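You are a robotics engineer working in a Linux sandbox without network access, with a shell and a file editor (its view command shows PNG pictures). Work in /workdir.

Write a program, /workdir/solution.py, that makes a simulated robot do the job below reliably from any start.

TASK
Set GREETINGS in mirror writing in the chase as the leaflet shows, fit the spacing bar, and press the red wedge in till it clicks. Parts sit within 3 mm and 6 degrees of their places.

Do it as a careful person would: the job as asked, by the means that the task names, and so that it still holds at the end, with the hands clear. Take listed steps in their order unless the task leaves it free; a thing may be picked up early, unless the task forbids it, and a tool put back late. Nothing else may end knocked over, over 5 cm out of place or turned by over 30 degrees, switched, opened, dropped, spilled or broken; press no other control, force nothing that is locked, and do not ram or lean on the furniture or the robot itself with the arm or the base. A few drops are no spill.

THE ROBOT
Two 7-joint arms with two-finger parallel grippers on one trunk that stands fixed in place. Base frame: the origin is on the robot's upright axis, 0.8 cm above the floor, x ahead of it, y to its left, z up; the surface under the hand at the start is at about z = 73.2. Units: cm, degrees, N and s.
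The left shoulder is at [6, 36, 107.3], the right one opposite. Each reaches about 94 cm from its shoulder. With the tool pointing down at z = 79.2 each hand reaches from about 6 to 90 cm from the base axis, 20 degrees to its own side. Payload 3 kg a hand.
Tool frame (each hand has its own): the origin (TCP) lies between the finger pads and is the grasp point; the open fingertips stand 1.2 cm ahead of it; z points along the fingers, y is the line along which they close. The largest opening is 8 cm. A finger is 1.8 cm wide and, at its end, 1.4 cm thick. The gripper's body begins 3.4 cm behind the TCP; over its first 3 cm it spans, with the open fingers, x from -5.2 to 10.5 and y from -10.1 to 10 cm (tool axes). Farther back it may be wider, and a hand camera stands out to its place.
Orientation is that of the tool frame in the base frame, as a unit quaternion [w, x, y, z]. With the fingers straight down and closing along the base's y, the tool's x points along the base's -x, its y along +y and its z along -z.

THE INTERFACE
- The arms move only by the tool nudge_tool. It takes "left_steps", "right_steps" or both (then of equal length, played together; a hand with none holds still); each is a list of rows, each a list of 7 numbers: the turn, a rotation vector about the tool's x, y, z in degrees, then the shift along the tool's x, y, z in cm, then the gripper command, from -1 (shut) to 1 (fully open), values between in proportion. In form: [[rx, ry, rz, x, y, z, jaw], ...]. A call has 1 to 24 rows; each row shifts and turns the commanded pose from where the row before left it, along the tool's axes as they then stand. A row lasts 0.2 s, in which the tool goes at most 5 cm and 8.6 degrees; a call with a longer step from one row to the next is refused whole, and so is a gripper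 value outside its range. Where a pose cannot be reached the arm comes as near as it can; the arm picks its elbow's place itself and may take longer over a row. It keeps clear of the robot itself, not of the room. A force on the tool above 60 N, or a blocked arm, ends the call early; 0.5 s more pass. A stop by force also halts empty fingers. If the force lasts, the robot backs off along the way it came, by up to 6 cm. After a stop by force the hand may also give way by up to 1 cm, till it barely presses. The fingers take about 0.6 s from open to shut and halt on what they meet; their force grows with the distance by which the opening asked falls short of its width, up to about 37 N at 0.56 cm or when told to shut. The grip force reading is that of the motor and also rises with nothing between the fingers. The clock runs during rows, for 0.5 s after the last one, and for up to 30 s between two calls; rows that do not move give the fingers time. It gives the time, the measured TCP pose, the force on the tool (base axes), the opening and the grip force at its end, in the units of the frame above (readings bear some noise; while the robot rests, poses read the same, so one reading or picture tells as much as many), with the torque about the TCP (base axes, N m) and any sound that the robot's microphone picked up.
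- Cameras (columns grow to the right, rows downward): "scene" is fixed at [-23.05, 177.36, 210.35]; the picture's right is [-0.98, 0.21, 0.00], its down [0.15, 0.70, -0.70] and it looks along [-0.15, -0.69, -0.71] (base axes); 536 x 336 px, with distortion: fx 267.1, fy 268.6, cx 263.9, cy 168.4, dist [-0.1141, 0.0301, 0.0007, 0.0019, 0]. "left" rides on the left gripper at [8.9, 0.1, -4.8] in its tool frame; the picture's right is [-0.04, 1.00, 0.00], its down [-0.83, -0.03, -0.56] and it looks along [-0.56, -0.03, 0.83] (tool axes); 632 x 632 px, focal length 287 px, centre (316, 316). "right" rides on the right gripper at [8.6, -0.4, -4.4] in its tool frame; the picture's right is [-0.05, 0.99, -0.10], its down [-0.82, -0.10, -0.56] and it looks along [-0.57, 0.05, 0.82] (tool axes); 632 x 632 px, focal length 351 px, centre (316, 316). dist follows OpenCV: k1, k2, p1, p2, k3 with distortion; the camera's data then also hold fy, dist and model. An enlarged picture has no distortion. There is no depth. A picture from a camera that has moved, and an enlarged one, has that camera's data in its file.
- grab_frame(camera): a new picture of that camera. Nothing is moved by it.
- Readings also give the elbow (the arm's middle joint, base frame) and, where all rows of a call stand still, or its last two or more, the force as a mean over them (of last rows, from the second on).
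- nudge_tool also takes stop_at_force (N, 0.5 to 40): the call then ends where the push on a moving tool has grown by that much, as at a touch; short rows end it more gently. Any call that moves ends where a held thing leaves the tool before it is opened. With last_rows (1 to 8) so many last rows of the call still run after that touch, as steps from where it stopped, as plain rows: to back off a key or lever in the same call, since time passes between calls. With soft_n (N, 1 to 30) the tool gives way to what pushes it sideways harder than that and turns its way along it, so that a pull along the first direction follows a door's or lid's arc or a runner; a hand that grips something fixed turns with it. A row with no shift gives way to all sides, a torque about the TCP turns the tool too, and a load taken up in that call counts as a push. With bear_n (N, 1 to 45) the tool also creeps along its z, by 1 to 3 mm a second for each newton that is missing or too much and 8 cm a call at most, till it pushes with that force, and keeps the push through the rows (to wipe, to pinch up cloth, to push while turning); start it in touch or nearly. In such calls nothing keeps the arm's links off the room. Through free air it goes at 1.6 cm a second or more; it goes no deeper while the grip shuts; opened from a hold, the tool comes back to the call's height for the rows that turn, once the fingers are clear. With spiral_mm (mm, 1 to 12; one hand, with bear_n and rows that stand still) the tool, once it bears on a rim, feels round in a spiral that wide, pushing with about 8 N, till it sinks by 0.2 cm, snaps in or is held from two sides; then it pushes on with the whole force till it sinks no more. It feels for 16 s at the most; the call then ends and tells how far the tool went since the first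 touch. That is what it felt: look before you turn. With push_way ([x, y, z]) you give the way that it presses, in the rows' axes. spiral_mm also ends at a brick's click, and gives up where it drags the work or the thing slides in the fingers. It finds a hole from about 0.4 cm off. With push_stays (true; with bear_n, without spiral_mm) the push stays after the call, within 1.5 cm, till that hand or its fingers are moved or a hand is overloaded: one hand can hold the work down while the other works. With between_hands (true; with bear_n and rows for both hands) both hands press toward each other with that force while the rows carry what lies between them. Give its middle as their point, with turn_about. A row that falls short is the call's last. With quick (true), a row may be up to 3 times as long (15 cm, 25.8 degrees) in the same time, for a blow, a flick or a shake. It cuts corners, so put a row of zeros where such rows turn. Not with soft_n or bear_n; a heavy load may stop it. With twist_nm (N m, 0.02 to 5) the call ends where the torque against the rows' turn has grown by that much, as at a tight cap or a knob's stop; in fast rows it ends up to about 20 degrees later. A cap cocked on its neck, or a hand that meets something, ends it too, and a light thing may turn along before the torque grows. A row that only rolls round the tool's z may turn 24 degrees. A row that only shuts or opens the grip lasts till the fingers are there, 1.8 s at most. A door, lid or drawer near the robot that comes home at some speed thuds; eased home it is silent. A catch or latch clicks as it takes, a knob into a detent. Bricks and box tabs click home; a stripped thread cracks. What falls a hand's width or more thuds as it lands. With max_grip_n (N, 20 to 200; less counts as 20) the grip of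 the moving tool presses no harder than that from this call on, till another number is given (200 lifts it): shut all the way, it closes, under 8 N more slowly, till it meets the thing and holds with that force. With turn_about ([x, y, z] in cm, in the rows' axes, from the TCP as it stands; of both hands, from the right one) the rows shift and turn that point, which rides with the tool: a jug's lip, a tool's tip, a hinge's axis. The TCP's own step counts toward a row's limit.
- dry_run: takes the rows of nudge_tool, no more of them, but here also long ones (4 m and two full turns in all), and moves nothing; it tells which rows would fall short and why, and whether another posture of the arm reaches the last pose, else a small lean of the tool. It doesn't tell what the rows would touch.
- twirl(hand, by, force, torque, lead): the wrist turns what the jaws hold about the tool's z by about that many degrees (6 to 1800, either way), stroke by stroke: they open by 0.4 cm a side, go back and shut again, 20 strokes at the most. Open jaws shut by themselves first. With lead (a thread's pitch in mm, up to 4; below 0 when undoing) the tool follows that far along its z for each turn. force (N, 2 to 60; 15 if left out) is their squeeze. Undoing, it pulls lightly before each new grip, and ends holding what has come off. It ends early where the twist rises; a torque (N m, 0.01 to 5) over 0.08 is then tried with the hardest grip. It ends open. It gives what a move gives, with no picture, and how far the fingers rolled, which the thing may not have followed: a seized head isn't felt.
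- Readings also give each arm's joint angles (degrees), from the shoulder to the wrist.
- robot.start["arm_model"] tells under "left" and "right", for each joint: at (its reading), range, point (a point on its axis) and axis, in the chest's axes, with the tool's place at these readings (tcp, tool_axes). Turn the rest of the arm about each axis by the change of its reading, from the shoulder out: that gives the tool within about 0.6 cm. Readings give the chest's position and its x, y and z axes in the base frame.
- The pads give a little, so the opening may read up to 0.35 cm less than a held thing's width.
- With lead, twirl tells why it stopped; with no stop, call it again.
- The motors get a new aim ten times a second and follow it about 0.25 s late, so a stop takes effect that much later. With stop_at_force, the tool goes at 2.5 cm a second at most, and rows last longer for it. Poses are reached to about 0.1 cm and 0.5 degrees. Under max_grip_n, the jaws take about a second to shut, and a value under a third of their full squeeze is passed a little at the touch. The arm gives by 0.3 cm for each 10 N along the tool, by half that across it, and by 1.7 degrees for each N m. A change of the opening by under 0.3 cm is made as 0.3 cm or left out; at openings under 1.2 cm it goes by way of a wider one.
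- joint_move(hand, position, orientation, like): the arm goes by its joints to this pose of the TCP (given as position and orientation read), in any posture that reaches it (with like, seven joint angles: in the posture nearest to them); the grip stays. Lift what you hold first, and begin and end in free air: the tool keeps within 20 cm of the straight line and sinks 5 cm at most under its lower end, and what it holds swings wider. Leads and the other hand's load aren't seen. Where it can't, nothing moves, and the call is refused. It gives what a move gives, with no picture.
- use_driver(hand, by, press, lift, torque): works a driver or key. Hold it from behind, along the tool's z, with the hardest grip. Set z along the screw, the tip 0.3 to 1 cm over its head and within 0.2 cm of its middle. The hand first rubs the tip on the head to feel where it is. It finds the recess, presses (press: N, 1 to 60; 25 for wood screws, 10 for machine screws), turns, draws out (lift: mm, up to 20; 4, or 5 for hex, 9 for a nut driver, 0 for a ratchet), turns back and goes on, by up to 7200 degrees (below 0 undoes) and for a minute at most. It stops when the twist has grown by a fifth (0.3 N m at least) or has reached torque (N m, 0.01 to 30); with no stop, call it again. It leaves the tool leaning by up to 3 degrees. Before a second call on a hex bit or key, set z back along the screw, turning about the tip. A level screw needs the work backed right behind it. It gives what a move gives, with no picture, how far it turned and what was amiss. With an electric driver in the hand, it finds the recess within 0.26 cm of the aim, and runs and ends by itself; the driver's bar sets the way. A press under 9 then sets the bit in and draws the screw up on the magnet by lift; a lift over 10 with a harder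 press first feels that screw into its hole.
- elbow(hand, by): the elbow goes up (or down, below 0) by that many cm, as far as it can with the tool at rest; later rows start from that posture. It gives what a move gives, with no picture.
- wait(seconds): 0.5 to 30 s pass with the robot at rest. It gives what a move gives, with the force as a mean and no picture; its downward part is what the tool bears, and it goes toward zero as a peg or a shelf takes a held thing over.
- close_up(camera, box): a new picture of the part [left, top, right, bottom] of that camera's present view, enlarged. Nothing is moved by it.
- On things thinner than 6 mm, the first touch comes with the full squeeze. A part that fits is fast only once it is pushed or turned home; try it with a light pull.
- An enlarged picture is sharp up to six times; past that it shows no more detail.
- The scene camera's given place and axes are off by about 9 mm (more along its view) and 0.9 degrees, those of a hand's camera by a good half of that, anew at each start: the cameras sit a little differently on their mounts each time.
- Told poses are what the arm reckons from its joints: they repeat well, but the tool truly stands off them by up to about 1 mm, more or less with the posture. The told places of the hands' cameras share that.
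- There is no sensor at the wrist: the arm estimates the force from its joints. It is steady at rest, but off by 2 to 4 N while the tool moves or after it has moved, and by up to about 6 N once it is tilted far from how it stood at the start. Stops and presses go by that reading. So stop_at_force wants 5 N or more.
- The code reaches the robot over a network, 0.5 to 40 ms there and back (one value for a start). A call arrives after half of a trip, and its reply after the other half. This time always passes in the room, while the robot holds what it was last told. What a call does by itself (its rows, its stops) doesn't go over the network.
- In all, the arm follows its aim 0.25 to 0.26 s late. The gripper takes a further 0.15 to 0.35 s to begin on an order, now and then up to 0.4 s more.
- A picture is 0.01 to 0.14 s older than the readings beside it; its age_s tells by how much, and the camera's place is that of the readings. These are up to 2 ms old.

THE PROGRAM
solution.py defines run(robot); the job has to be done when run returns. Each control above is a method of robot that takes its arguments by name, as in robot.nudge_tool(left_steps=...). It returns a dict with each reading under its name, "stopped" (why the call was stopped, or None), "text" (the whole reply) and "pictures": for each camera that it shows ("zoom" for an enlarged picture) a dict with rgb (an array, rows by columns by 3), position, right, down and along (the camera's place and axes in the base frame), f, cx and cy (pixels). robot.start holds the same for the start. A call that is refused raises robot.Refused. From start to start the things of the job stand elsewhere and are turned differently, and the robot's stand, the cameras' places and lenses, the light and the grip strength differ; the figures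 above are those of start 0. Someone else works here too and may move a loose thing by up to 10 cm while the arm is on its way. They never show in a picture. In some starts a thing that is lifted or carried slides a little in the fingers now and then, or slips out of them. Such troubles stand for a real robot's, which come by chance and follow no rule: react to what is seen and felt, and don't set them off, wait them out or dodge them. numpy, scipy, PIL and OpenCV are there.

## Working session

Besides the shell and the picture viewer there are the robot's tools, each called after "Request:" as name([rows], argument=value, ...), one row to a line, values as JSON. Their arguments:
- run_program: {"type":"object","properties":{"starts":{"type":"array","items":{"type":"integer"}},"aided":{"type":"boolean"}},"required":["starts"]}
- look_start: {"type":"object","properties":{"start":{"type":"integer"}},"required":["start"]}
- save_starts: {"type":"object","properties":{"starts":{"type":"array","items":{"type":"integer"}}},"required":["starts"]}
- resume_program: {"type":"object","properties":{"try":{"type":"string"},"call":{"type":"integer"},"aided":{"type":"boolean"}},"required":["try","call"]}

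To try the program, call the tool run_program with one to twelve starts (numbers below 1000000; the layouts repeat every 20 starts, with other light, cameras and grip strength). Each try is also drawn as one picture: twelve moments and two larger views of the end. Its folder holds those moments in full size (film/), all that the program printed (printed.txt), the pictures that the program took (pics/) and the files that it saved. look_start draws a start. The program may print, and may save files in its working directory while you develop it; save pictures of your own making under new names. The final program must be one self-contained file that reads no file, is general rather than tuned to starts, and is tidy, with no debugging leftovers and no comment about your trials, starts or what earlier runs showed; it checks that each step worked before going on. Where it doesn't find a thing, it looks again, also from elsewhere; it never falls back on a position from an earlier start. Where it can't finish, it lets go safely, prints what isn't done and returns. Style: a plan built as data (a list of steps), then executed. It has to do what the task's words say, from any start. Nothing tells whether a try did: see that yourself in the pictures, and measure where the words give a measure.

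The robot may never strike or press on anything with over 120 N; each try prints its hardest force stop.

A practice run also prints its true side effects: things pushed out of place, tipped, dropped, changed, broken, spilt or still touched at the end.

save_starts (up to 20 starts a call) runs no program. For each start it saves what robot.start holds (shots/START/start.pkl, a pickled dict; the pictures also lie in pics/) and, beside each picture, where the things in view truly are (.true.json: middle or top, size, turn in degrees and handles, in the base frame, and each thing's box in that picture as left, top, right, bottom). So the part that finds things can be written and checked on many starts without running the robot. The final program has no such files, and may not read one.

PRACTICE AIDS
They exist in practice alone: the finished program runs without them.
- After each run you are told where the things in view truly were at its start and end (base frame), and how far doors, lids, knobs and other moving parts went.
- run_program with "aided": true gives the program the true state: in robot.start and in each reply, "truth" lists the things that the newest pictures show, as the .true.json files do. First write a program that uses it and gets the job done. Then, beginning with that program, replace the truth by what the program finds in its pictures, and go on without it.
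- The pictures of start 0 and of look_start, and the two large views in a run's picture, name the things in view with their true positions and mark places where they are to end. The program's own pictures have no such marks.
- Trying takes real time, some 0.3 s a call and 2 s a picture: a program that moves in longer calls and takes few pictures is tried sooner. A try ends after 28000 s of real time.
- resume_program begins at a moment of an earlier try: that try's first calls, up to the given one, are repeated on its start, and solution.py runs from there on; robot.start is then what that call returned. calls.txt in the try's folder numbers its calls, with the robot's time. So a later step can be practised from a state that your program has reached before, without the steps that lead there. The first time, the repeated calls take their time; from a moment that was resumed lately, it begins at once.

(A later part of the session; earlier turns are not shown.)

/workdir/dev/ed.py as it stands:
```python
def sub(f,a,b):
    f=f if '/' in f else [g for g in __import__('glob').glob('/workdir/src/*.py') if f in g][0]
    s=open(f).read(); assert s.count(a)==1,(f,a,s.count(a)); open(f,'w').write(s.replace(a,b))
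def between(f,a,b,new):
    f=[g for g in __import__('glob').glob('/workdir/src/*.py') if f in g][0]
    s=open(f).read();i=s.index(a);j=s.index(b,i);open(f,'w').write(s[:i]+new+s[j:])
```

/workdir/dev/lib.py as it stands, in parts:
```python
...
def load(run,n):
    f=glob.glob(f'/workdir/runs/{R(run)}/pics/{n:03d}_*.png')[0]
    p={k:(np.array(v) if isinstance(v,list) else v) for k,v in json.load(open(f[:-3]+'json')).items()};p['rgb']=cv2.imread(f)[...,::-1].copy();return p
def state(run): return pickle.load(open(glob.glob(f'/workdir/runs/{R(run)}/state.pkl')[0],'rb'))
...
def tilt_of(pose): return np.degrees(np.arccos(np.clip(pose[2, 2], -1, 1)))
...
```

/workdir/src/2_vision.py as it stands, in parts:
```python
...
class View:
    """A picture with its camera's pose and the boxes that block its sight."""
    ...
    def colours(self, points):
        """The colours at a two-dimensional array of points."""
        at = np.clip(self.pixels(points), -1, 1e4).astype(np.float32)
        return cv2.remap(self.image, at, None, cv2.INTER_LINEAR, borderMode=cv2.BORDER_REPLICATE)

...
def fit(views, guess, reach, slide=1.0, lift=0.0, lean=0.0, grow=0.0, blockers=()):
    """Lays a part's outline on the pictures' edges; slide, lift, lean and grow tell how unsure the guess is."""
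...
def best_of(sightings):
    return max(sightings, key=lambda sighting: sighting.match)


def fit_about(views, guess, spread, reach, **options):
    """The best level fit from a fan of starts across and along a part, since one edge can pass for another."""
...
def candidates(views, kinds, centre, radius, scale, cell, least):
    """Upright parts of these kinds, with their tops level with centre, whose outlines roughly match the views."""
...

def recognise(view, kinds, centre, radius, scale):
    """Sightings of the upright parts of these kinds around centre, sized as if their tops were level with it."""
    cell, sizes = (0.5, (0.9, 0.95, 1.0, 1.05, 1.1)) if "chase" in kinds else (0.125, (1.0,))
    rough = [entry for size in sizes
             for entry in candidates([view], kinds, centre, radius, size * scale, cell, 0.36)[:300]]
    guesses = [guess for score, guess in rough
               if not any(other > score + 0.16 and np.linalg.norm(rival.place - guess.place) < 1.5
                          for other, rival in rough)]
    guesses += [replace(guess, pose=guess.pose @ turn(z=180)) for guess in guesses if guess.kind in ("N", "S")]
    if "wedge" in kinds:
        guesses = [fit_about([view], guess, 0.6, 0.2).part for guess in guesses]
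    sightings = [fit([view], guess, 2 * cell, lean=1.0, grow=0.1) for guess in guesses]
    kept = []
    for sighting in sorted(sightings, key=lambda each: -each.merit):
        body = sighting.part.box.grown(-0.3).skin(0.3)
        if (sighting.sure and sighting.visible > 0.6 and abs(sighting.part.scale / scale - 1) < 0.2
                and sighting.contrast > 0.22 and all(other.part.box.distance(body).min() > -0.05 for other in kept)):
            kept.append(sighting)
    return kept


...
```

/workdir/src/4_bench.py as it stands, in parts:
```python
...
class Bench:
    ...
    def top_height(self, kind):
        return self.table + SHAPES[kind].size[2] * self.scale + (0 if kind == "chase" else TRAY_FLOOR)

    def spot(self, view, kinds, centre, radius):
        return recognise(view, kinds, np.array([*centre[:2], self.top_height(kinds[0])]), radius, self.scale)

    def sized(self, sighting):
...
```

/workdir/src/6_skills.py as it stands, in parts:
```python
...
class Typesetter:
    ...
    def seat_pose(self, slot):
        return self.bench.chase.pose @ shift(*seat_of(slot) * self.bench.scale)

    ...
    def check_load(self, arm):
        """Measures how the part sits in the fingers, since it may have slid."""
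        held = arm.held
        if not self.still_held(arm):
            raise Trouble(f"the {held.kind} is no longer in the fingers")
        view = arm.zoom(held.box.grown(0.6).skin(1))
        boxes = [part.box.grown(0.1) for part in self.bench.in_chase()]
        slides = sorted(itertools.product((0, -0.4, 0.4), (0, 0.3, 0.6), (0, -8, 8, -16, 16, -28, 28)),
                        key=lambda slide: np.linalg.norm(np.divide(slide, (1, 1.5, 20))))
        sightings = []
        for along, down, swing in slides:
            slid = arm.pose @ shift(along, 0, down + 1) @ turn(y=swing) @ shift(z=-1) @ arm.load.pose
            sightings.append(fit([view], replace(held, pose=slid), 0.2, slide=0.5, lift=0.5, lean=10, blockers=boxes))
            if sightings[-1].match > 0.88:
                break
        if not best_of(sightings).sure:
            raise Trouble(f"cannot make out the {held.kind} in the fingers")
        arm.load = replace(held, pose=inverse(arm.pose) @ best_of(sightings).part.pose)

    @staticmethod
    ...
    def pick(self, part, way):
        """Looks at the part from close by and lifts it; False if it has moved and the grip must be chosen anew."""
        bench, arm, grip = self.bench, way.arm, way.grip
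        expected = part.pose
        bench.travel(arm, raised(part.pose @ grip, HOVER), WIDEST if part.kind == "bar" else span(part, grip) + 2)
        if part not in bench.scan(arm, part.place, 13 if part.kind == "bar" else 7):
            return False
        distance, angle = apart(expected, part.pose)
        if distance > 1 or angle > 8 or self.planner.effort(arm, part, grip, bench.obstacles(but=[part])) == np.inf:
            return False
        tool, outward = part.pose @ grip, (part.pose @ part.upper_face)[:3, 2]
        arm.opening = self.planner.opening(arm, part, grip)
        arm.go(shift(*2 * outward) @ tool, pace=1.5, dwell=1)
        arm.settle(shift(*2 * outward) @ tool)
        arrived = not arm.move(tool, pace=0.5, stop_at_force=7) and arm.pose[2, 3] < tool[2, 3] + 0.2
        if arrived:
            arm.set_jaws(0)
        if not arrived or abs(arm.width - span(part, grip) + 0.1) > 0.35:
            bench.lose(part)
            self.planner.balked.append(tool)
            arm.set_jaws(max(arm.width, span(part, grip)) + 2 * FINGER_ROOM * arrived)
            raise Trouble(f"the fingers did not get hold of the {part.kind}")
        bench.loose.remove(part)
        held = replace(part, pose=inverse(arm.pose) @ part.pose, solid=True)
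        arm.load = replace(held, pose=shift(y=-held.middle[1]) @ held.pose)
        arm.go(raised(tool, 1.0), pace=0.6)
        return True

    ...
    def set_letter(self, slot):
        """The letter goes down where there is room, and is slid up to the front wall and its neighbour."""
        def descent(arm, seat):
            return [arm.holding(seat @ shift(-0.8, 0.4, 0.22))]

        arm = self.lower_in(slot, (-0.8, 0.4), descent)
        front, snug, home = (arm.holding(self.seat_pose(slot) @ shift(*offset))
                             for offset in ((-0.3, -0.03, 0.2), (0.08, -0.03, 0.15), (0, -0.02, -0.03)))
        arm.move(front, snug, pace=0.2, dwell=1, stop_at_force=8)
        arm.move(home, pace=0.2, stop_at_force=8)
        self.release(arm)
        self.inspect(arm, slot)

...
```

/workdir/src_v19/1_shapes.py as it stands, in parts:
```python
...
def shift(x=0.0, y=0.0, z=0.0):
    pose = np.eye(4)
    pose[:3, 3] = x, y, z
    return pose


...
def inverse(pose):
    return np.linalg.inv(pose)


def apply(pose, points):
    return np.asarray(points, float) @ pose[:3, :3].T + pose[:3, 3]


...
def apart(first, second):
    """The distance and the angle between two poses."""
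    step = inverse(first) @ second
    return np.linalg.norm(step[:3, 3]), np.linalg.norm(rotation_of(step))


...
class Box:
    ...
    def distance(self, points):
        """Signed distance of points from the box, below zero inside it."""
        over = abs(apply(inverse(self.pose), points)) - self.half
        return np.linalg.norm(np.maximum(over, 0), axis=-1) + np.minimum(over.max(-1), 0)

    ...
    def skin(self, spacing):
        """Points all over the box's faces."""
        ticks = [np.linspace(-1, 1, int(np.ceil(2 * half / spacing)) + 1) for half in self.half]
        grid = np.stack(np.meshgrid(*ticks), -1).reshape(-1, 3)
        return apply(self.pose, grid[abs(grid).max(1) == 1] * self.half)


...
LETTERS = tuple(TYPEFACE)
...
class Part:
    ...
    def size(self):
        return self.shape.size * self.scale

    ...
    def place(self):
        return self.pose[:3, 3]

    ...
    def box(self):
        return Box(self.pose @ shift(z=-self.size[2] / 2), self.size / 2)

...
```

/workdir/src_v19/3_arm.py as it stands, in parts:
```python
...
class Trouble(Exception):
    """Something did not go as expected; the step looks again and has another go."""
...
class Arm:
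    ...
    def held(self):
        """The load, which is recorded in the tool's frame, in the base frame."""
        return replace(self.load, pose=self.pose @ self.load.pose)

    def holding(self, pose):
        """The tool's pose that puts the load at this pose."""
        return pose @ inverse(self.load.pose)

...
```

```bash
cd /workdir; cat dev/loaddata.py; cat /tmp/t.py; cat dev/lib.py; ls -la /tmp/load.pkl; ls runs | tail -15
```

```text
exec(open('/workdir/dev/lib.py').read())
import re
def one(d):
    run=os.path.basename(d);out=[]
    L={int(l.split()[1][1:]):l for l in open(d+'/log.txt') if '  load ' in l}
    for v,g in views(run):
        if v.call not in L or not g.solid or g.kind=='chase': continue
        l=L[v.call]
        palm=v.blockers[6];tool=palm.pose@inverse(PALM.pose);rel=inverse(tool)@g.pose
        C=[]
        for along,down,swing in itertools.product((0,-.4,.4),(0,.3,.6),(0,-8,8,-16,16,-28,28)):
            slid=tool@shift(along,0,down+1)@turn(y=swing)@shift(z=-1)@rel
            s=fit([v],replace(g,pose=slid),.2,slide=.5,lift=.5,lean=10)
            C.append(dict(start=(along,down,swing),m=s.match,n=len(s.hits),ink=inkiness([v],s.part,[]),c=s.contrast,pose=s.part.pose))
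        out.append(dict(run=run,call=v.call,kind=g.kind,scale=g.scale,guess=g.pose,tool=tool,C=C,tilt=int(l.split()[-1]),line=l))
    return out
if __name__=='__main__':
    from multiprocessing import Pool
    cv2.setNumThreads(1)
    ds=sorted(glob.glob('/workdir/runs/017*')+glob.glob('/workdir/runs/020*')+glob.glob('/workdir/runs/023*'))
    pickle.dump(sum(Pool(2).map(one,ds,1),[]),open('/tmp/load.pkl','wb'))
exec(open('/workdir/dev/lib.py').read())
D=pickle.load(open('/tmp/load.pkl','rb'));print(len(D))
for d in D:
    z=d['C'][0];far=[c for c in d['C'] if apart(c['pose'],z['pose'])[1]>4 or apart(c['pose'],z['pose'])[0]>.2]
    b=max(far,key=lambda c:c['m']) if far else z
    if far and (b['m']>z['m']-.02) or d['tilt']>2:
        f=lambda c:f"m{c['m']:.2f} n{c['n']} i{c['ink']:.1f} c{c['c']:.2f} t{tilt_of(c['pose']):.0f} d{apart(c['pose'],d['guess'])[0]:.2f}"
        print(d['run'][1:].replace('_start','/'),d['call'],d['kind'],'true',d['tilt'],'|',f(z),'|',f(b))
import glob,pickle,sys,time
exec(compile(''.join(open(f).read() for f in sorted(glob.glob('/workdir/src/[0-9]_*.py'))),'src','exec'))
np.set_printoptions(precision=3,suppress=True,linewidth=170)
import json,os
def load(run,n):
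    f=glob.glob(f'/workdir/runs/{R(run)}/pics/{n:03d}_*.png')[0]
    p={k:(np.array(v) if isinstance(v,list) else v) for k,v in json.load(open(f[:-3]+'json')).items()};p['rgb']=cv2.imread(f)[...,::-1].copy();return p
def state(run): return pickle.load(open(glob.glob(f'/workdir/runs/{R(run)}/state.pkl')[0],'rb'))
def draw(v,parts,col=(0,255,0),gamma=.75):
    im=(255*(np.clip(v.image-6,0,255)/255)**gamma).astype(np.uint8)[...,::-1].copy()
    for p in parts:
        for u,s in zip(v.pixels(p.outline),v.sees(p.outline,[p.box.grown(-.01)])):
            if s: cv2.circle(im,(int(round(u[0])),int(round(u[1]))),0,col if s else (255,0,0),-1)
    return np.ascontiguousarray(im[::-1,::-1])

def views(run):
    S=state(run);fs=[f for f in sorted(glob.glob(f'/workdir/runs/{R(run)}/pics/*.png'),key=lambda f:int(os.path.basename(f).split('_')[0])) if not os.path.basename(f).startswith('000')]
    for r in S['REC']:
        n=int(os.path.basename(fs[r['n']]).split('_')[0]);v=View(load(run,n),np.eye(4),[Box(*b) for b in r['blockers']]);v.pose=r['pose'];v.n=n;v.call=r['call']
        yield v,Part(*r['guess'])
def R(run): return f'{run:03d}_*' if isinstance(run,int) else run.split('_')[0].zfill(3)+'_'+run.split('_')[1]
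def drop(f):
    d=pickle.load(open(f,'rb'));vs=[]
    for pose,focal,centre,image,bl in d['views']:
        v=View.__new__(View);v.pose=v.told=pose;v.focal=focal;v.centre=centre;v.image=image.astype(np.float32)+6;v.blockers=[Box(*b) for b in bl];vs.append(v)
    d['views']=vs;d['known']=[Part(*k) for k in d['known']];d['chase']=Part('chase',d['chase'],d['scale']);return d
def crop(v,c,r=3.2,size=210,parts=()):
    u=v.pixels(np.array(c,float));h=r/v.pixel_size(np.array(c,float));k=size/2/h
    M=np.array([[-k,0,size/2+k*u[0]],[0,-k,size/2+k*u[1]]])
    im=cv2.warpAffine(v.image-6,M,(size,size),flags=cv2.INTER_CUBIC)
    im=np.ascontiguousarray((255*(np.clip(im,0,255)/255)**.7).astype(np.uint8)[...,::-1])
    for p in parts:
        for q,s in zip(v.pixels(p.outline),v.sees(p.outline,[p.core])):
            if s: cv2.circle(im,tuple(np.round(M@[*q,1]).astype(int).tolist()),0,(0,255,0),-1)
    return im
def tilt_of(pose): return np.degrees(np.arccos(np.clip(pose[2, 2], -1, 1)))
def fall(f):
    d=pickle.load(open(f,'rb'));vs=[]
    for pose,focal,centre,image,bl in d['views']:
        v=View.__new__(View);v.pose=v.told=pose;v.focal=focal;v.centre=centre;v.image=image.astype(np.float32)+6;v.blockers=[Box(*b) for b in bl];vs.append(v)
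    d['views']=vs;d['others']=[Box(*b) for b in d['others']];return d
-rw-r--r-- 1 agent agent 8080764 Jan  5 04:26 /tmp/load.pkl
020_start88
020_start89
021_start80
022_start80
023_start82
023_start90
023_start91
023_start92
023_start93
023_start94
023_start95
023_start96
023_start97
023_start98
023_start99
```

```bash
cd /workdir; cat > /tmp/t2.py <<'E'
exec(open('/workdir/dev/lib.py').read())
D=pickle.load(open('/tmp/load.pkl','rb'))
for k in ('letter','wedge','bar'):
    cs=[];ms=[]
    for d in D:
        if (d['kind'] if len(d['kind'])>1 else 'letter')!=k: continue
        good=[c for c in d['C'] if abs(tilt_of(c['pose'])-d['tilt'])<2.5]
        if not good: print('nogood',d['run'],d['call'],d['kind'],d['tilt']);continue
        b=max(good,key=lambda c:c['m']);cs.append(b['c']);ms.append(b['m'])
    print(k,len(cs),'contrast',np.percentile(cs,[0,1,5,50,100]),'match',np.percentile(ms,[0,1,5,25,50,100]))
def test(rank,stop,name):
    bad=0;n=0;out=[]
    for d in D:
        C=sorted(d['C'],key=lambda c:np.linalg.norm(np.divide(c['start'],(1,1.5,20))))
        S=[]
        for c in C:
            S.append(c)
            if stop(c,d): break
        n+=len(S)
        b=max(S,key=lambda c:rank(c,d))
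        e=abs(tilt_of(b['pose'])-d['tilt'])
        if e>2.5: out.append(f"{d['run']} {d['call']} {d['kind']} true {d['tilt']} got {tilt_of(b['pose']):.0f} m{b['m']:.2f} c{b['c']:.2f} n{b['n']}")
    print(name,len(out),n/len(D));print('\n'.join('   '+o for o in out))
test(lambda c,d:c['m'],lambda c,d:c['m']>.88,'old')
def r1(c,d): return c['m']+(0 if d['kind']=='bar' else np.clip(c['c'],0,.3)-.3)*.7-apart(c['pose'],d['guess'])[1]/400
test(r1,lambda c,d:r1(c,d)>.86,'r1')
def r2(c,d): return c['m']+(np.clip(c['c'],0,.3)-.3)*.7*(d['kind']!='bar')
test(r2,lambda c,d:r2(c,d)>.88,'r2')
E
python3 /tmp/t2.py
```

```text
letter 402 contrast [0.    0.271 0.401 0.603 1.031] match [0.831 0.852 0.868 0.889 0.904 0.976]
nogood 017_start48 294 wedge 0
wedge 52 contrast [-0.012  0.01   0.146  0.412  0.612] match [0.961 0.969 0.981 0.994 0.998 1.   ]
bar 31 contrast [-0.097 -0.028  0.151  0.406  0.775] match [0.901 0.909 0.927 0.941 0.962 0.989]
old 6 7.479423868312757
   017_start48 294 wedge true 0 got 3 m0.89 c0.27 n75
   017_start49 251 I true 0 got 23 m0.90 c0.00 n82
   023_start91 105 E true 0 got 29 m0.89 c0.03 n72
   023_start93 207 T true 0 got 29 m0.86 c0.01 n155
   023_start97 149 E true 0 got 29 m0.92 c0.01 n70
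   023_start99 124 E true 0 got 35 m0.92 c0.00 n140
r1 2 3.0637860082304527
   017_start48 294 wedge true 0 got 3 m0.90 c0.26 n75
   020_start81 381 wedge true 0 got 13 m0.85 c0.25 n63
r2 3 8.32716049382716
   017_start48 294 wedge true 0 got 28 m0.91 c0.74 n42
   020_start81 381 wedge true 0 got 28 m0.85 c0.29 n67
   020_start88 301 wedge true 0 got 19 m0.84 c0.44 n65
```

```bash
cd /workdir; cat > /tmp/t3.py <<'E'
exec(open('/workdir/dev/lib.py').read())
D=pickle.load(open('/tmp/load.pkl','rb'))
for d in D:
    if (d['run'],d['call']) in (('017_start48',294),('020_start81',381),('020_start88',301)):
        print(d['run'],d['line'].strip())
        C=sorted(d['C'],key=lambda c:np.linalg.norm(np.divide(c['start'],(1,1.5,20))))
        for c in [C[0]]+sorted(C,key=lambda c:-c['m'])[:5]: print('  ',c['start'],f"m{c['m']:.2f} n{c['n']} c{c['c']:.2f} t{tilt_of(c['pose']):.0f}",np.array(apart(c['pose'],d['guess'])))
    if len(d['kind'])==1:
        good=[c for c in d['C'] if abs(tilt_of(c['pose'])-d['tilt'])<2.5]
        b=max(good,key=lambda c:c['m'])
        if b['c']<.35: print('lowc',d['run'],d['line'].strip(),b['m'],b['c'],b['ink'],np.array(apart(b['pose'],d['guess'])))
E
python3 /tmp/t3.py
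```

```text
lowc 017_start42 113s #57   load m0.93 [-0.08  0.16  0.31] 0.5 truth err [-0.04  0.28 -0.06] 0.5 tilt 0 0.9085935093417548 0.33903384 1.0 [0.166 0.433]
lowc 017_start42 232s #142   load m0.95 [0.09 0.16 0.22] 0.4 truth err [-0.09  0.21 -0.09] 0.9 tilt 0 0.9336061135519109 0.27074116 1.0 [0.17 0.72]
lowc 017_start42 286s #182   load m0.94 [-0.04  0.12  0.11] 0.7 truth err [-0.03  0.17  0.02] 0.5 tilt 0 0.9226714511315425 0.31571838 1.0 [0.151 0.564]
lowc 017_start42 314s #206   load m0.90 [-0.09  0.12  0.19] 0.6 truth err [-0.08  0.19  0.02] 0.8 tilt 0 0.8941381592532778 0.30684468 1.0 [0.133 0.745]
lowc 017_start46 408s #264   load m0.89 [ 0.11 -0.03  0.45] 17.3 truth err [-0.5   0.04 -0.41] 178.2 tilt 0 0.9229721964130914 0.2863222 1.0 [0.063 2.198]
017_start48 420s #294   load m0.89 [-0.26  0.03  0.47] 3.7 truth err [0.13 0.12 0.04] 6.0 tilt 0
   (0, 0, 0) m0.89 n75 c0.27 t3 [0.096 4.795]
   (-0.4, 0.3, 28) m0.95 n92 c0.02 t27 [ 0.632 26.641]
   (0, 0.3, 28) m0.95 n91 c0.04 t27 [ 0.619 26.656]
   (0, 0.3, 16) m0.95 n91 c0.03 t27 [ 0.614 26.643]
   (-0.4, 0.6, 28) m0.94 n41 c0.21 t32 [ 0.767 31.409]
   (0.4, 0, 28) m0.91 n42 c0.74 t28 [ 0.372 27.572]
lowc 017_start54 266s #186   load m0.84 [-0.31  0.08  0.6 ] 28.1 truth err [-0.37 -0.09 -0.54] -175.8 tilt 0 0.9456591292648073 0.24134259 1.0 [0.158 0.561]
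020_start81 549s #381   load m0.98 [-0.35  0.01  0.49] 0.2 truth err [ 0.04 -0.04  0.03] 179.6 tilt 0
   (0, 0, 0) m0.98 n60 c-0.01 t0 [0.012 0.392]
   (-0.4, 0.3, -8) m0.99 n60 c-0.01 t0 [0.015 0.258]
   (-0.4, 0.3, 0) m0.99 n60 c-0.01 t0 [0.016 0.246]
   (-0.4, 0.3, 8) m0.99 n60 c-0.01 t0 [0.017 0.219]
   (0, 0, 0) m0.98 n60 c-0.01 t0 [0.012 0.392]
   (0, 0, 8) m0.98 n60 c-0.01 t0 [0.012 0.376]
lowc 020_start84 475s #276   load m0.93 [-0.06 -0.05 -0.08] 0.3 truth err [-0.19  0.05 -0.15] -0.3 tilt 0 0.9345296391744308 0.30647254 1.0 [0.108 1.408]
020_start88 425s #301   load m0.99 [-0.41  0.04  0.45] 0.3 truth err [ 0.07  0.07 -0.  ] -0.1 tilt 0
   (0, 0, 0) m0.99 n60 c0.03 t0 [0.038 0.245]
   (0, 0, -8) m0.99 n60 c0.03 t0 [0.038 0.229]
   (0, 0, 0) m0.99 n60 c0.03 t0 [0.038 0.245]
   (0.4, 0, 0) m0.99 n60 c0.03 t0 [0.039 0.203]
   (0, 0, 8) m0.99 n60 c0.03 t0 [0.038 0.248]
   (-0.4, 0.3, -8) m0.99 n60 c0.03 t0 [0.037 0.334]
lowc 023_start82 444s #274   load m0.94 [-0.08 -0.05 -0.05] 0.5 truth err [ 0.11  0.01 -0.  ] 179.7 tilt 0 0.950521656043336 0.30514574 1.0 [0.067 0.476]
lowc 023_start94 257s #169   load m0.93 [-0.09  0.01 -0.1 ] 0.6 truth err [ 0.    0.05 -0.1 ] -180.0 tilt 0 0.929175485517511 0.20139672 1.0 [0.066 0.524]
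lowc 023_start95 242s #125   load m0.93 [-0.03 -1.12  1.8 ] 89.5 truth err [-0.05  0.01  0.03] -0.1 tilt 90 0.9762359710728667 0.0 0.0 [0.299 0.284]
lowc 023_start95 268s #141   load m0.95 [-0.81  0.02  0.27] 16.8 truth err [ 0.01  0.02 -0.01] 0.0 tilt 17 0.9536863172098542 0.0 0.0 [0.119 0.563]
```

```bash
cd /workdir; cat >> /tmp/t2.py <<'E'
def r3(c,d): return c['m']+(np.clip(c['c'],0,.2)-.2)*.7*(len(d['kind'])==1)-apart(c['pose'],d['guess'])[1]/300
test(r3,lambda c,d:r3(c,d)>.87,'r3')
mg=[]
for d in D:
    good=[r3(c,d) for c in d['C'] if abs(tilt_of(c['pose'])-d['tilt'])<4];bad=[r3(c,d) for c in d['C'] if abs(tilt_of(c['pose'])-d['tilt'])>=4]
    if bad: mg.append((max(good)-max(bad),max(good),max(bad),d['run'],d['call'],d['kind'],d['tilt']))
for m in sorted(mg)[:8]: print(m)
print(max(m[2] for m in mg))
print([ (d['kind'],d['tilt'],round(apart(max(d['C'],key=lambda c:r3(c,d))['pose'],d['guess'])[1]),round(apart(max(d['C'],key=lambda c:r3(c,d))['pose'],d['guess'])[0],2)) for d in D if np.greater(apart(max(d['C'],key=lambda c:r3(c,d))['pose'],d['guess']),(.33,3)).any()])
E
python3 /tmp/t2.py | tail -13
```

```text
   020_start88 301 wedge true 0 got 19 m0.84 c0.44 n65
r3 1 4.551440329218107
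   017_start48 294 wedge true 0 got 3 m0.89 c0.27 n75
(np.float64(0.02029214348733066), np.float64(0.8118086950653379), np.float64(0.7915165515780073), '023_start95', 141, 'R', 17)
(np.float64(0.02050804592673472), np.float64(0.9943544449585288), np.float64(0.973846399031794), '020_start80', 550, 'wedge', 16)
(np.float64(0.021102330725415896), np.float64(0.8847733929017745), np.float64(0.8636710621763586), '017_start48', 294, 'wedge', 0)
(np.float64(0.037693978055397204), np.float64(0.9479670722925676), np.float64(0.9102730942371704), '017_start48', 257, 'bar', 0)
(np.float64(0.038385733094469465), np.float64(0.8793350522114058), np.float64(0.8409493191169364), '017_start54', 204, 'I', 0)
(np.float64(0.04038026428739927), np.float64(0.9343167890397085), np.float64(0.8939365247523092), '017_start45', 353, 'bar', 0)
(np.float64(0.046474919748331955), np.float64(0.9097469485972327), np.float64(0.8632720288489008), '020_start83', 257, 'I', 0)
(np.float64(0.055959444698050254), np.float64(0.8968769841565429), np.float64(0.8409175394584927), '020_start85', 381, 'bar', 0)
0.973846399031794
[('G', 0, 1, np.float64(0.5)), ('E', 1, 1, np.float64(0.35)), ('bar', 0, 1, np.float64(0.48)), ('wedge', 0, 5, np.float64(0.09)), ('G', 1, 1, np.float64(0.4)), ('T', 0, 0, np.float64(0.35)), ('bar', 0, 1, np.float64(0.41)), ('bar', 0, 1, np.float64(0.85)), ('R', 0, 0, np.float64(0.38)), ('G', 0, 1, np.float64(0.35)), ('E', 1, 2, np.float64(0.42)), ('bar', 0, 1, np.float64(0.64)), ('bar', 0, 0, np.float64(0.47)), ('bar', 0, 0, np.float64(0.41)), ('bar', 0, 1, np.float64(0.53)), ('wedge', 0, 1, np.float64(0.39)), ('bar', 1, 1, np.float64(0.41)), ('bar', 0, 0, np.float64(0.54))]
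```

```bash
cd /workdir; cat > /tmp/e.py <<'E'
exec(open('/workdir/dev/ed.py').read())
sub('6_','''        """Measures how the part sits in the fingers, since it may have slid."""
''','''        """Measures how the part sits in the fingers, since it may have slid."""
        def credit(sighting):
            faint = np.clip(0.2 - sighting.contrast, 0, 0.2) if held.kind in LETTERS else 0
            return sighting.match - 0.7 * faint - apart(held.pose, sighting.part.pose)[1] / 300

''')
sub('6_','''            if sightings[-1].match > 0.88:
                break
        if not best_of(sightings).sure:
            raise Trouble(f"cannot make out the {held.kind} in the fingers")
        arm.load = replace(held, pose=inverse(arm.pose) @ best_of(sightings).part.pose)
''','''            if credit(sightings[-1]) > 0.87:
                break
        best = max(sightings, key=credit)
        if not best.sure:
            raise Trouble(f"cannot make out the {held.kind} in the fingers")
        arm.load = replace(held, pose=inverse(arm.pose) @ best.part.pose)
''')
sub('6_','''        """The letter goes down where there is room, and is slid up to the front wall and its neighbour."""
''','''        """The letter goes down where there is room, and is slid up to the front wall and its neighbour. Where the
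        fingers jut out past it, it stops short, and the next letter pushes it the rest of the way."""
''')
sub('6_','''        front, snug, home = (arm.holding(self.seat_pose(slot) @ shift(*offset))
''','''        fingers = apply(inverse(arm.load.pose), arm.skin(arm.width))
        short = np.clip(fingers[fingers[:, 2] < 0.1, 0].max(initial=0) + 0.2 - arm.load.size[0] / 2, 0, 0.35)
        front, snug, home = (arm.holding(self.seat_pose(slot) @ shift(x=-short) @ shift(*offset))
''')
E
python3 /tmp/e.py; sed -n 1,60p runs/023_start96/log.txt | cut -c1-170; grep -n "set letter 6" -A22 runs/023_start82/log.txt | head -40| cut -c1-170
```

```text
0s #0 == find the chase and the leaflet
3s #4 == calibrate the hand cameras
43s #20 adjust [5, 5, 5, 5, 5, 5, 5, 5, 5, 5, 4] [-0.56 -0.46  0.91] [-0.28  0.05  0.24] miss 0.0057 scale 0.9708 truth err [ 0.02 -0.06  0.  ] 0.3 tilt 0
67s #33 adjust [5] [-0.63 -0.35 -0.58] [ 0.14  0.41 -1.01] miss 0.012 scale 0.9736 truth err [ 0.07  0.06 -0.11] 0.5 tilt 0
67s #33 == find all the parts
79s #36   scan 17 NREAGGOESLTI R truth err [-0.01 -0.03 -0.04] -0.5 tilt 0
86s #39   scan 17 w wedge truth err [ 0.01 -0.09 -0.06] -179.5 tilt 0
92s #44    barfit 3 m0.82 v1.00 truth err [ 0.04  0.12 -0.04] -179.5 tilt 0
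92s #44    barfit 3 m0.79 v1.00 truth err [-2.62 -0.71  0.06] -179.6 tilt 0
92s #44    barfit 3 m0.76 v0.96 truth err [ 1.71  0.66 -0.07] -179.4 tilt 0
92s #44    barfit 3 m0.68 v1.00 truth err [-1.93 -3.03 -0.55] 0.6 tilt 0
92s #44    barfit 3 m0.76 v0.93 truth err [4.15 1.51 0.03] -179.8 tilt 0
92s #44 == set letter 1, G
100s #48   scan 7 E E truth err [-0.11  0.24  0.02] 0.8 tilt 0
100s #48  pick G right final q-0 tilt-0 lie0>0 cost 0.8 False [56.14  0.41 76.1 ] w 5.3
100s #48   LOOKFOR G False [56.14  0.41 76.1 ]
108s #51   scan 13 EGOETRI G truth err [ 0.01  0.02 -0.07] -0.0 tilt 0
118s #56   scan 7 E E truth err [-0.11  0.26  0.01] 0.8 tilt 0
118s #56  pick G right final q-0 tilt-0 lie0>0 cost 0.8 False [56.11  0.42 76.07] w 5.3
118s #56   LOOKFOR G False [56.11  0.42 76.07]
126s #59   scan 13 EGOETRI G truth err [ 0.02  0.01 -0.09] -0.1 tilt 0
136s #64   scan 7 E E truth err [-0.09  0.25 -0.01] 0.7 tilt 0
136s #64  pick G right final q-0 tilt-0 lie0>0 cost 0.8 False [56.12  0.41 76.05] w 5.3
136s #64   LOOKFOR G False [56.12  0.41 76.05]
143s #67   scan 13 EGOETRI G truth err [ 0.02  0.03 -0.07] 0.0 tilt 0
153s #72   scan 7 E E truth err [-0.11  0.24  0.03] 0.8 tilt 0
153s #72  pick G right final q-0 tilt-0 lie0>0 cost 0.8 False [56.12  0.43 76.07] w 5.3
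153s #72   LOOKFOR G False [56.12  0.43 76.07]
160s #75   scan 13 EEGOTRI G truth err [ 0.01  0.   -0.07] -0.0 tilt 0
170s #80   scan 7 E E truth err [-0.11  0.28 -0.01] 0.7 tilt 0
170s #80  pick G right final q-0 tilt-0 lie0>0 cost 0.8 False [56.11  0.4  76.08] w 5.3
170s #80   LOOKFOR G False [56.11  0.4  76.08]
178s #83   scan 13 EGEOTRI G truth err [ 0.03  0.   -0.06] -0.0 tilt 0
188s #88   scan 7 E E truth err [-0.11  0.23  0.03] 0.7 tilt 0
188s #88  pick G right final q-0 tilt-0 lie0>0 cost 0.8 False [56.13  0.4  76.08] w 5.3
188s #88   LOOKFOR G False [56.13  0.4  76.08]
195s #91   scan 13 EGEOTRI G truth err [ 0.02  0.   -0.06] -0.0 tilt 0
205s #96   scan 7 E E truth err [-0.09  0.3  -0.01] 0.8 tilt 0
205s #96  pick G right final q-0 tilt-0 lie0>0 cost 0.8 False [56.12  0.4  76.08] w 5.3
205s #96   LOOKFOR G False [56.12  0.4  76.08]
212s #99   scan 13 EGEOTRI G truth err [ 0.01  0.03 -0.08] -0.0 tilt 0
223s #104   scan 7 E E truth err [-0.09  0.31 -0.01] 1.0 tilt 0
223s #104  pick G right final q-0 tilt-0 lie0>0 cost 0.8 False [56.11  0.43 76.07] w 5.3
223s #104   LOOKFOR G False [56.11  0.43 76.07]
230s #107   scan 13 EGEORTI G truth err [ 0.01 -0.   -0.08] -0.0 tilt 0
240s #112   scan 7 EG G truth err [-0.08  0.27  0.03] 0.4 tilt 0
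248s #118  pick G right final q-0 tilt-0 lie0>0 cost 0.8 True [56.02  0.67 76.18] w 3.17
252s #120   chase m0.89 v0.44 [ 67.94 -20.51  75.22] -82.53 0.00
252s #121   load m0.90 [0.01 0.11 0.46] 0.2 truth err [ 0.19  0.06 -0.04] 0.8 tilt 0
263s #130   chase m0.92 v0.54 [ 67.94 -20.53  75.21] -82.56 0.00
263s #131  SEAT G 0.45 [-0.02  0.02] 0.2 m0.93 v0.79 c0.53 
263s #131 == set letter 2, R
268s #134   scan 7 REGOT R truth err [0.03 0.2  0.07] 0.7 tilt 0
275s #140  pick R right final q180 tilt-0 lie0>0 cost 0.6 True [63.23 10.2  76.22] w 3.17
279s #142   chase m0.92 v0.59 [ 67.81 -20.46  75.19] -82.56 0.00
279s #143   load m0.91 [0.03 0.12 0.28] 0.2 truth err [-0.05  0.23  0.01] 1.2 tilt 0
289s #152   chase m0.94 v0.80 [ 67.81 -20.45  75.21] -82.58 0.00
289s #153  SEAT R 0.45 [-0.04  0.04] 0.4 m0.94 v0.64 c0.46 
289s #153 == set letter 3, E
299s #158   scan 7 EET E truth err [-0.06  0.13  0.07] 0.5 tilt 0
59:324s #211 == set letter 6, I
60-328s #214   scan 7 AI I truth err [ 0.02 -0.02  0.11] 179.5 tilt 0
61-335s #219  pick I right final q-0 tilt-6 lie0>0 cost 3.4 True [78.92 -1.12 76.34] w 3.15
62-338s #221   chase m0.97 v0.57 [ 66.85 -17.94  75.38] -112.77 0.00
63-338s #222   load m0.93 [ 0.22 -0.01  0.3 ] 0.5 truth err [0.   0.02 0.04] 0.5 tilt 0
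64-348s #231   chase m0.98 v0.72 [ 66.9  -17.93  75.36] -112.77 0.00
65-348s #232  SEAT I 0.45 [-0.05  0.09] -7.7 m0.81 v0.53 c-0.04 OFF
66-348s #232 TROUBLE the I does not sit in its place
67-356s #237   chase m0.99 v0.99 [ 66.92 -17.83  75.36] -112.75 0.00
68-356s #238  SEAT G 0.45 [ 0.   -0.01] -0.3 m0.87 v1.00 c0.37 
69-356s #238  SEAT R 0.45 [ 0.03 -0.  ] 0.0 m0.85 v1.00 c0.41 
70-356s #238  SEAT E 0.45 [ 0.04 -0.01] -0.1 m0.93 v1.00 c0.42 
71-356s #238  SEAT E 0.45 [ 0.06 -0.  ] -0.1 m0.92 v1.00 c0.44 
72-356s #238  SEAT T 0.45 [-0.17  0.26] -9.7 m0.87 v1.00 c0.48 OFF
73-356s #238 == set letter 5, T
74-356s #238   LOOKFOR T True [ 65.83 -18.07  76.65]
75-358s #240   scan 13 TI T truth err [ 0.11  0.08 -0.32] -0.4 tilt 0
76-372s #247   FALLEN T 4 [ 66.18 -18.03   1.81] lie 0 moved 0.3 truth err [ 0.08  0.07 -0.03] -0.3 tilt 0
77-407s #251   scan 7 T T truth err [ 0.13  0.07 -0.03] 0.0 tilt 0
78-414s #256  pick T right via [60. -6.] q180 tilt-0 lie0>0 cost 3.2 True [ 66.22 -18.04  76.6 ] w 3.15
79-416s #258   load m0.90 [ 0.11 -0.03  0.25] 0.4 truth err [0.03 0.02 0.  ] -0.3 tilt 0
80-421s #261   STOPPED stopped in row 6 (right hand): the force on the tool changed by as muc [0.6, 0.8, 1.2] [-0.6, -2.2, 1.4]
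81-424s #263   LOOKFOR I False [ 66.81 -16.2   76.31]
--
93:478s #300 == set letter 6, I
94-482s #303   scan 7 I I truth err [ 0.01 -0.04  0.09] 179.8 tilt 0
95-488s #308  pick I right final q-0 tilt-0 lie0>0 cost 0.3 True [ 55.91 -12.14  75.92] w 3.15
96-490s #310   chase m0.98 v0.64 [ 66.89 -17.94  75.39] -112.76 0.00
97-490s #311   load m0.91 [ 0.28 -0.02  0.23] 0.4 truth err [ 0.07 -0.04  0.03] 0.1 tilt 0
98-501s #320   chase m0.98 v0.69 [ 66.9  -17.91  75.39] -112.77 0.00
99-501s #321  SEAT I 0.45 [0.01 0.03] -1.6 m0.94 v0.54 c0.10 
100-501s #321 == set letter 7, N
101-509s #325   scan 7 NL N truth err [ 0.09 -0.09 -0.06] -0.1 tilt 0
102-516s #331  pick N left final q180 tilt-0 lie0>0 cost 1.9 True [79.89 19.31 76.16] w 3.17
103-521s #333   chase m0.93 v0.53 [ 66.89 -17.85  75.27] -112.80 0.00
104-521s #334   load m0.89 [-0.01 -0.04  0.17] 0.4 truth err [ 0.1   0.11 -0.05] -0.1 tilt 0
105-531s #342   chase m0.81 v0.63 [ 66.89 -17.82  75.26] -112.81 0.00
106-531s #343  SEAT N 0.45 [0.09 0.01] -0.0 m0.93 v0.65 c0.49 
107-531s #343 == set letter 8, G
108-536s #346   scan 7 OGS G truth err [ 0.07  0.   -0.07] -0.6 tilt 0
```

```bash
cd /workdir; ls runs/023_start96/pics | grep png | sed -n 15,30p; grep -n "^4[5-9]\b\|^5[0-1]\b" runs/023_start96/calls.txt | cut -c1-150; head -5 runs/023_start96/calls.txt | cut -c1-150
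```

```text
034_zoom.png
037_right.png
039_zoom.png
042_zoom.png
046_zoom.png
050_zoom.png
051_right.png
054_right.png
056_right.png
061_zoom.png
065_zoom.png
071_zoom.png
075_zoom.png
081_zoom.png
085_zoom.png
091_zoom.png
45:45 95.8 s dry_run
46:46 96.9 s dry_run
47:47 100.4 s nudge_tool
48:48 100.4 s close_up
49:49 104.6 s nudge_tool
50:50 107.9 s nudge_tool
51:51 107.9 s close_up
1 1.6 s nudge_tool
2 3.0 s nudge_tool
3 3.0 s grab_frame
4 4.0 s grab_frame
5 12.4 s nudge_tool
```

View /workdir/runs/023_start96/pics/061_zoom.png

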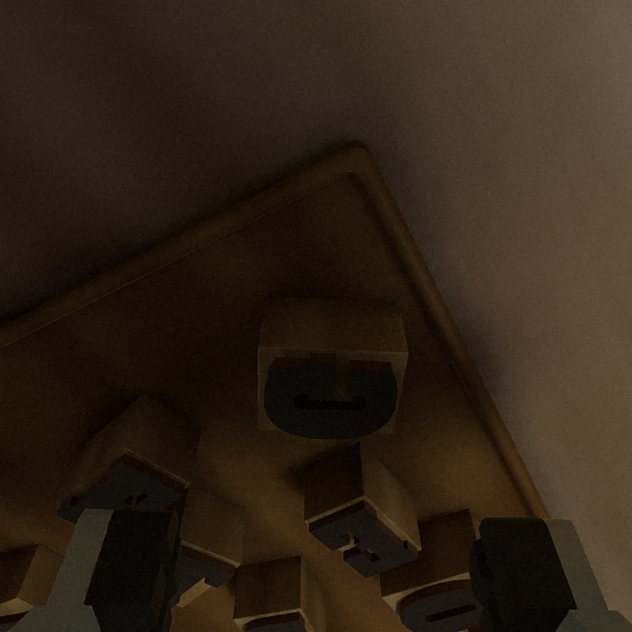

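```bash
cd /workdir; cat > /tmp/t4.py <<'E'
exec(open('/workdir/dev/lib.py').read())
run='023_start96';S=state(run)
for n in (61,71,81):
    v=View(load(run,n),S['mounts']['right'])
    c=np.array([56.1,.4,S['table']+2.35*S['scale']+.4])
    cs=candidates([v],LETTERS,c,8,S['scale'],.125,.25)
    print(n,[(round(s,2),g.kind,g.place[:2]) for s,g in cs[:6]])
    g=next(g for s,g in cs if g.kind=='G' and np.linalg.norm(g.place-c)<1)
    s=fit([v],g,.25,lean=1,grow=.1);print('  ',s.match,s.contrast,s.visible,s.part.scale,s.part.place,v.colours(s.part.place[None,None]))
    for solid in (False,True):
        s=fit_about([v],replace(g,solid=solid,pose=shift(.2,-.2)@g.pose),.45,.15,lift=.3);print('  known',solid,s.match,s.contrast,s.part.place)
E
python3 /tmp/t4.py; cat runs/02[03]*/sight.txt | awk 'length($2)==1 && $6<15 {print $3}' | sort -n | awk '{a[NR]=$1} END {print NR,a[1],a[int(NR/100)],a[int(NR/20)],a[int(NR/2)]}'; grep -c "pick.*False" runs/017*/log.txt runs/02[03]*/log.txt | grep -v ":0"
```

```text
61 [(np.float64(0.86), 'E', array([57.85 ,  6.275])), (np.float64(0.77), 'L', array([57.85 ,  6.275])), (np.float64(0.74), 'I', array([57.475,  6.275])), (np.float64(0.7), 'R', array([57.975,  6.275])), (np.float64(0.69), 'O', array([55.85 ,  0.525])), (np.float64(0.67), 'S', array([57.85,  6.4 ]))]
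   0.6742533123127653 0.58207446 1.0 0.98205981841347 [56.063  0.701 76.104] [[[12.656  8.692  7.755]]]
  known False 0.5002177308532907 0.12013218 [55.654  0.103 76.316]
  known True 0.8569681497880639 0.59956664 [56.029  0.64  76.179]
71 [(np.float64(0.87), 'E', array([57.85 ,  6.275])), (np.float64(0.78), 'L', array([57.85 ,  6.275])), (np.float64(0.75), 'I', array([57.475,  6.275])), (np.float64(0.73), 'O', array([55.975,  0.525])), (np.float64(0.7), 'R', array([57.975,  6.275])), (np.float64(0.69), 'G', array([55.975,  0.525]))]
   0.6928545962724457 0.5774624 1.0 0.9795367593996784 [56.058  0.717 76.104] [[[10.488  7.332  7.039]]]
  known False 0.46962292489564006 0.07169328 [56.67   0.878 75.862]
  known True 0.6980219439929137 0.02439361 [56.404  0.063 75.94 ]
81 [(np.float64(0.88), 'E', array([57.85 ,  6.275])), (np.float64(0.78), 'L', array([57.85,  6.15])), (np.float64(0.76), 'I', array([57.475,  6.15 ])), (np.float64(0.72), 'O', array([55.975,  0.4  ])), (np.float64(0.72), 'R', array([57.975,  6.275])), (np.float64(0.69), 'G', array([55.975,  0.525]))]
   0.7264991913330748 0.5844032 1.0 0.9778617860941115 [56.063  0.685 76.104] [[[11.098  8.339  6.308]]]
  known False 0.5623454319373752 0.25110888 [55.787  0.042 76.518]
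  known True 0.8677953014766103 0.58253753 [56.045  0.653 76.141]
596 0.76 0.77 0.83 0.94
runs/017_start42/log.txt:1
runs/017_start45/log.txt:1
runs/017_start52/log.txt:1
runs/017_start55/log.txt:1
runs/020_start80/log.txt:1
runs/020_start83/log.txt:1
runs/020_start84/log.txt:1
runs/020_start89/log.txt:1
runs/023_start93/log.txt:1
runs/023_start94/log.txt:1
runs/023_start96/log.txt:8
runs/023_start98/log.txt:1
runs/023_start99/log.txt:1
```

```bash
cd /workdir; cat > /tmp/e.py <<'E'
exec(open('/workdir/dev/ed.py').read())
sub('2_','''def recognise(view, kinds, centre, radius, scale):
    """Sightings of the upright parts of these kinds around centre, sized as if their tops were level with it."""
''','''def recognise(view, kinds, centre, radius, scale, known):
    """Sightings of the upright parts of these kinds around centre, sized as if their tops were level with it.
    A dim one will do where it agrees with one of the known parts."""
    def credible(sighting):
        expected = any(old.kind == sighting.part.kind and np.less(apart(old.pose, sighting.part.pose), (0.8, 4)).all()
                       for old in known)
        return ((sighting.sure or expected and sighting.match > 0.6) and sighting.visible > 0.6
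                and abs(sighting.part.scale / scale - 1) < 0.2 and sighting.contrast > 0.22)

''')
sub('2_','''        if (sighting.sure and sighting.visible > 0.6 and abs(sighting.part.scale / scale - 1) < 0.2
                and sighting.contrast > 0.22 and all(other.part.box.distance(body).min() > -0.05 for other in kept)):
''','''        if credible(sighting) and all(other.part.box.distance(body).min() > -0.05 for other in kept):
''')
sub('4_','''        return recognise(view, kinds, np.array([*centre[:2], self.top_height(kinds[0])]), radius, self.scale)
''','''        centre = np.array([*centre[:2], self.top_height(kinds[0])])
        return recognise(view, kinds, centre, radius, self.scale, self.loose)
''')
sub('6_','''13 if part.kind == "bar" else 7):
            return False
''','''13 if part.kind == "bar" else 7):
            self.planner.balked.append(expected @ grip)
            return False
''')
E
python3 /tmp/e.py; grep -B1 "pick.*False" runs/02[03]*/log.txt | grep -v start96 | cut -c1-150; cat dev/joints.py; python3 dev/joints.py 23
```

```text
runs/020_start80/log.txt-127s #68   scan 7 G G truth err [-0.07  0.05 -0.07] 0.0 tilt 0
runs/020_start80/log.txt:127s #68  pick G right final q180 tilt-0 lie0>0 cost 0.5 False [56.08 -4.06 75.32] w 5.2
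--
runs/020_start83/log.txt-133s #69   scan 7 G G truth err [ 0.05  0.02 -0.01] 0.8 tilt 0
runs/020_start83/log.txt:133s #69  pick G right final q180 tilt-0 lie0>0 cost 0.0 False [60.07 -9.88 76.3 ] w 5.41
--
runs/020_start84/log.txt-188s #92   scan 7 nothing
runs/020_start84/log.txt:188s #92  pick G right final q180 tilt-0 lie0>0 cost 0.0 False [60.01 -5.95 76.22] w 5.43
--
runs/020_start89/log.txt-98s #49   scan 7 GOEL G truth err [ 0.    0.11 -0.09] 0.3 tilt 0
runs/020_start89/log.txt:98s #49  pick G left via [60. -6.] q-90 tilt-0 lie0>0 cost 3.3 False [74.2  21.57 76.92] w 4.69
--
runs/023_start93/log.txt-306s #195   scan 7 T T truth err [-0.03  0.15  0.11] 0.5 tilt 0
runs/023_start93/log.txt:306s #195  pick T right final q180 tilt-0 lie0>0 cost 0.5 False [58.04 -6.02 75.8 ] w 5.33
--
runs/023_start94/log.txt-213s #136   scan 7 OT T truth err [-0.04 -0.01 -0.12] -0.2 tilt 0
runs/023_start94/log.txt:213s #136  pick T left via [54. -2.] q90 tilt-0 lie0>0 cost 3.5 False [65.53 29.83 76.06] w 4.09
--
--
--
--
--
--
--
--
--
runs/023_start98/log.txt-416s #294   scan 7 nothing
runs/023_start98/log.txt:416s #294  pick wedge right final q-0 tilt-0 lie0>0 cost 0.5 False [ 65.48 -45.47  77.12] w 5.04
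--
runs/023_start99/log.txt-332s #198   scan 7 nothing
runs/023_start99/log.txt:332s #198  pick E right final q180 tilt-0 lie0>0 cost 0.2 False [53.95 -0.06 76.66] w 5.36
import glob,sys,numpy as np
np.set_printoptions(suppress=True,linewidth=170)
for d in sorted(glob.glob(f'/workdir/runs/{int(sys.argv[1]):03d}_*')):
    J=np.loadtxt(d+'/joints.txt');print(d[-8:],end=' ')
    for o in (1,12):
        print('|',*[f'{J[:,o+k].min():.0f}..{J[:,o+k].max():.0f}' for k in (0,1,2,4)],'elb',J[:,o+10].min().round(),end=' ')
    print()
_start82 | -5..53 -22..79 -31..15 -30..30 elb 106.0 | -154..30 -84..57 -6..147 -52..72 elb 105.0 
_start90 | -5..41 -23..74 -24..20 -32..15 elb 108.0 | -24..53 -24..72 -38..27 -37..34 elb 109.0 
_start91 | -59..24 -30..66 -15..49 -48..29 elb 113.0 | -137..42 -59..65 -12..146 -65..56 elb 113.0 
_start92 | -10..57 -20..55 -14..22 -35..16 elb 119.0 | -18..42 -22..71 -23..24 -37..26 elb 111.0 
_start93 | -3..40 -21..74 -26..11 -31..16 elb 108.0 | -56..32 -27..72 -2..49 -55..25 elb 109.0 
_start94 | -24..47 -22..72 -17..30 -34..19 elb 110.0 | -9..38 -23..59 -35..17 -37..11 elb 116.0 
_start95 | -5..65 -31..78 -50..21 -48..23 elb 106.0 | -148..21 -81..67 -5..142 -57..81 elb 108.0 
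_start96 | -7..41 -20..79 -15..23 -33..14 elb 106.0 | -149..31 -80..71 -6..145 -58..58 elb 107.0 
_start97 | -8..46 -23..64 -34..20 -33..38 elb 114.0 | -18..36 -22..61 -28..20 -34..13 elb 116.0 
_start98 | -17..34 -21..78 -14..24 -32..14 elb 107.0 | -33..41 -21..74 -9..29 -38..10 elb 108.0 
_start99 | -4..58 -29..80 -46..8 -30..36 elb 106.0 | -35..119 -24..70 -129..30 -36..34 elb 111.0 
```

```bash
cd /workdir; python3 - <<'E'
import numpy as np
np.set_printoptions(suppress=True,linewidth=170,precision=0)
for s in (96,91,99):
    J=np.loadtxt(f'runs/023_start{s}/joints.txt');R=J[:,[0,*range(12,23)]]
    last=None;print(s)
    for i,r in enumerate(R):
        if abs(r[1])>70 or (i+1<len(R) and abs(R[i+1,1])>70) or abs(R[i-1,1])>70:
            if last is None or abs(r[1:8]-last[1:8]).max()>6: print(r)
            last=r
import pickle
S=pickle.load(open('shots/0/start.pkl','rb'));print(S['arm_model']['right'])
E
```

```text
96
[  0.  10.  -6.   6. 128.   0.  58.  16.  55. -22. 106. 140.]
[292. -60. -29.  50. 154.  29.  50. -54.  44. -44.  97. 137.]
[ 294. -115.  -75.  132.   54.   50.   69.   57.   65.   15.   81.  110.]
[ 302. -126.  -47.  143.  103.   40.   43. -101.   67.  -14.   80.  124.]
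[315. -67. -34.  57. 153.  36.  53. -59.  44. -44.  97. 136.]
[ 356. -149.  -55.  132.   97.   51.   52.  -57.   71.  -48.   81.  121.]
[ 364. -132.  -50.  141.   99.   42.   46. -108.   70.  -20.   80.  123.]
[ 370. -131.  -53.  140.   98.   53.   49. -115.   70.  -20.   78.  121.]
[ 378. -142.  -44.  132.  115.   49.   43. -151.   64.  -45.   81.  126.]
[ 385. -114.  -55.  132.  100.   52.   51. -104.   65.  -10.   80.  121.]
[ 411. -121.  -60.  114.   85.   52.   81.  -26.   71.  -20.   91.  120.]
[414. -78. -45.  67. 152.  48.  61. -68.  44. -44.  97. 132.]
91
[  0.  18.  11.   5. 110.  -1.  59.  23.  62. -13. 103. 137.]
[151. -22.  50.  51. 105. -52.  50. -51.  64. -11.  82. 123.]
[ 154. -137.   35.  124.  152.  -36.   55.   -5.   44.  -44.   98.  136.]
[ 289. -105.  -32.  145.  124.   33.   33.   45.   50.   -2.   81.  130.]
[ 293. -104.  -37.  144.  122.   41.   33.   40.   50.   -2.   79.  128.]
[ 299. -113.  -49.  144.   96.   37.   47.  -90.   61.    3.   81.  123.]
[ 313. -133.  -55.  128.  100.   53.   53.  -66.   71.  -34.   82.  121.]
[ 321. -119.  -51.  141.   95.   41.   50. -101.   66.   -5.   81.  122.]
[ 335. -135.  -38.  139.  117.   39.   39. -154.   64.  -31.   82.  128.]
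[ 343. -108.  -53.  138.   94.   44.   51.  -92.   60.    5.   81.  122.]
[ 364. -112.  -58.  120.   79.   46.   81.  -23.   67.   -4.   92.  121.]
[367. -71. -39.  59. 152.  40.  57. -62.  44. -44.  99. 135.]
99
[  0.   6.   3.   1. 122.   0.  55.   7.  61. -30. 102. 138.]
[132.  69.  55. -49. 117.  -4.  27. 102.  64. -23.  78. 121.]
[138.  29.  22. -15.  99.   6.  70.  -4.  65. -19.  99. 134.]
[415.  58.  43. -51.  97.  34.  69. -20.  67. -18.  91. 127.]
[ 418.  119.   30. -129.  153.   30.   52.  -54.   44.  -44.   98.  137.]
{'at': [7.6, -5.42, 5.38, 129.28, 0.63, 56.13, 12.53], 'range': [[-164.0, 164.0], [-99.0, 99.0], [-164.0, 164.0], [6.0, 174.0], [-164.0, 164.0], [-33.0, 179.0], [-209.0, 119.0]], 'point': [[6.0, -36.0, 0.0], [6.0, -36.0, 0.0], [3.04, -36.39, 31.46], [11.05, -34.55, 32.23], [46.62, -26.49, 17.68], [46.62, -26.49, 17.68], [55.21, -24.57, 6.97]], 'axis': [[0.0, 0.0, 1.0], [-0.1322, 0.9912, 0.0], [-0.0936, -0.0125, 0.9955], [-0.2242, 0.9745, -0.0089], [0.8101, 0.1813, -0.5575], [-0.2182, 0.9759, 0.0003], [-0.0003, 0.0002, -1.0]], 'slides': [False, False, False, False, False, False, False], 'tcp': [55.2, -24.57, -3.03], 'tool_axes': [[-1.0, -0.0012, 0.0003], [-0.0012, 1.0, 0.0002], [-0.0003, 0.0002, -1.0]]}
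```

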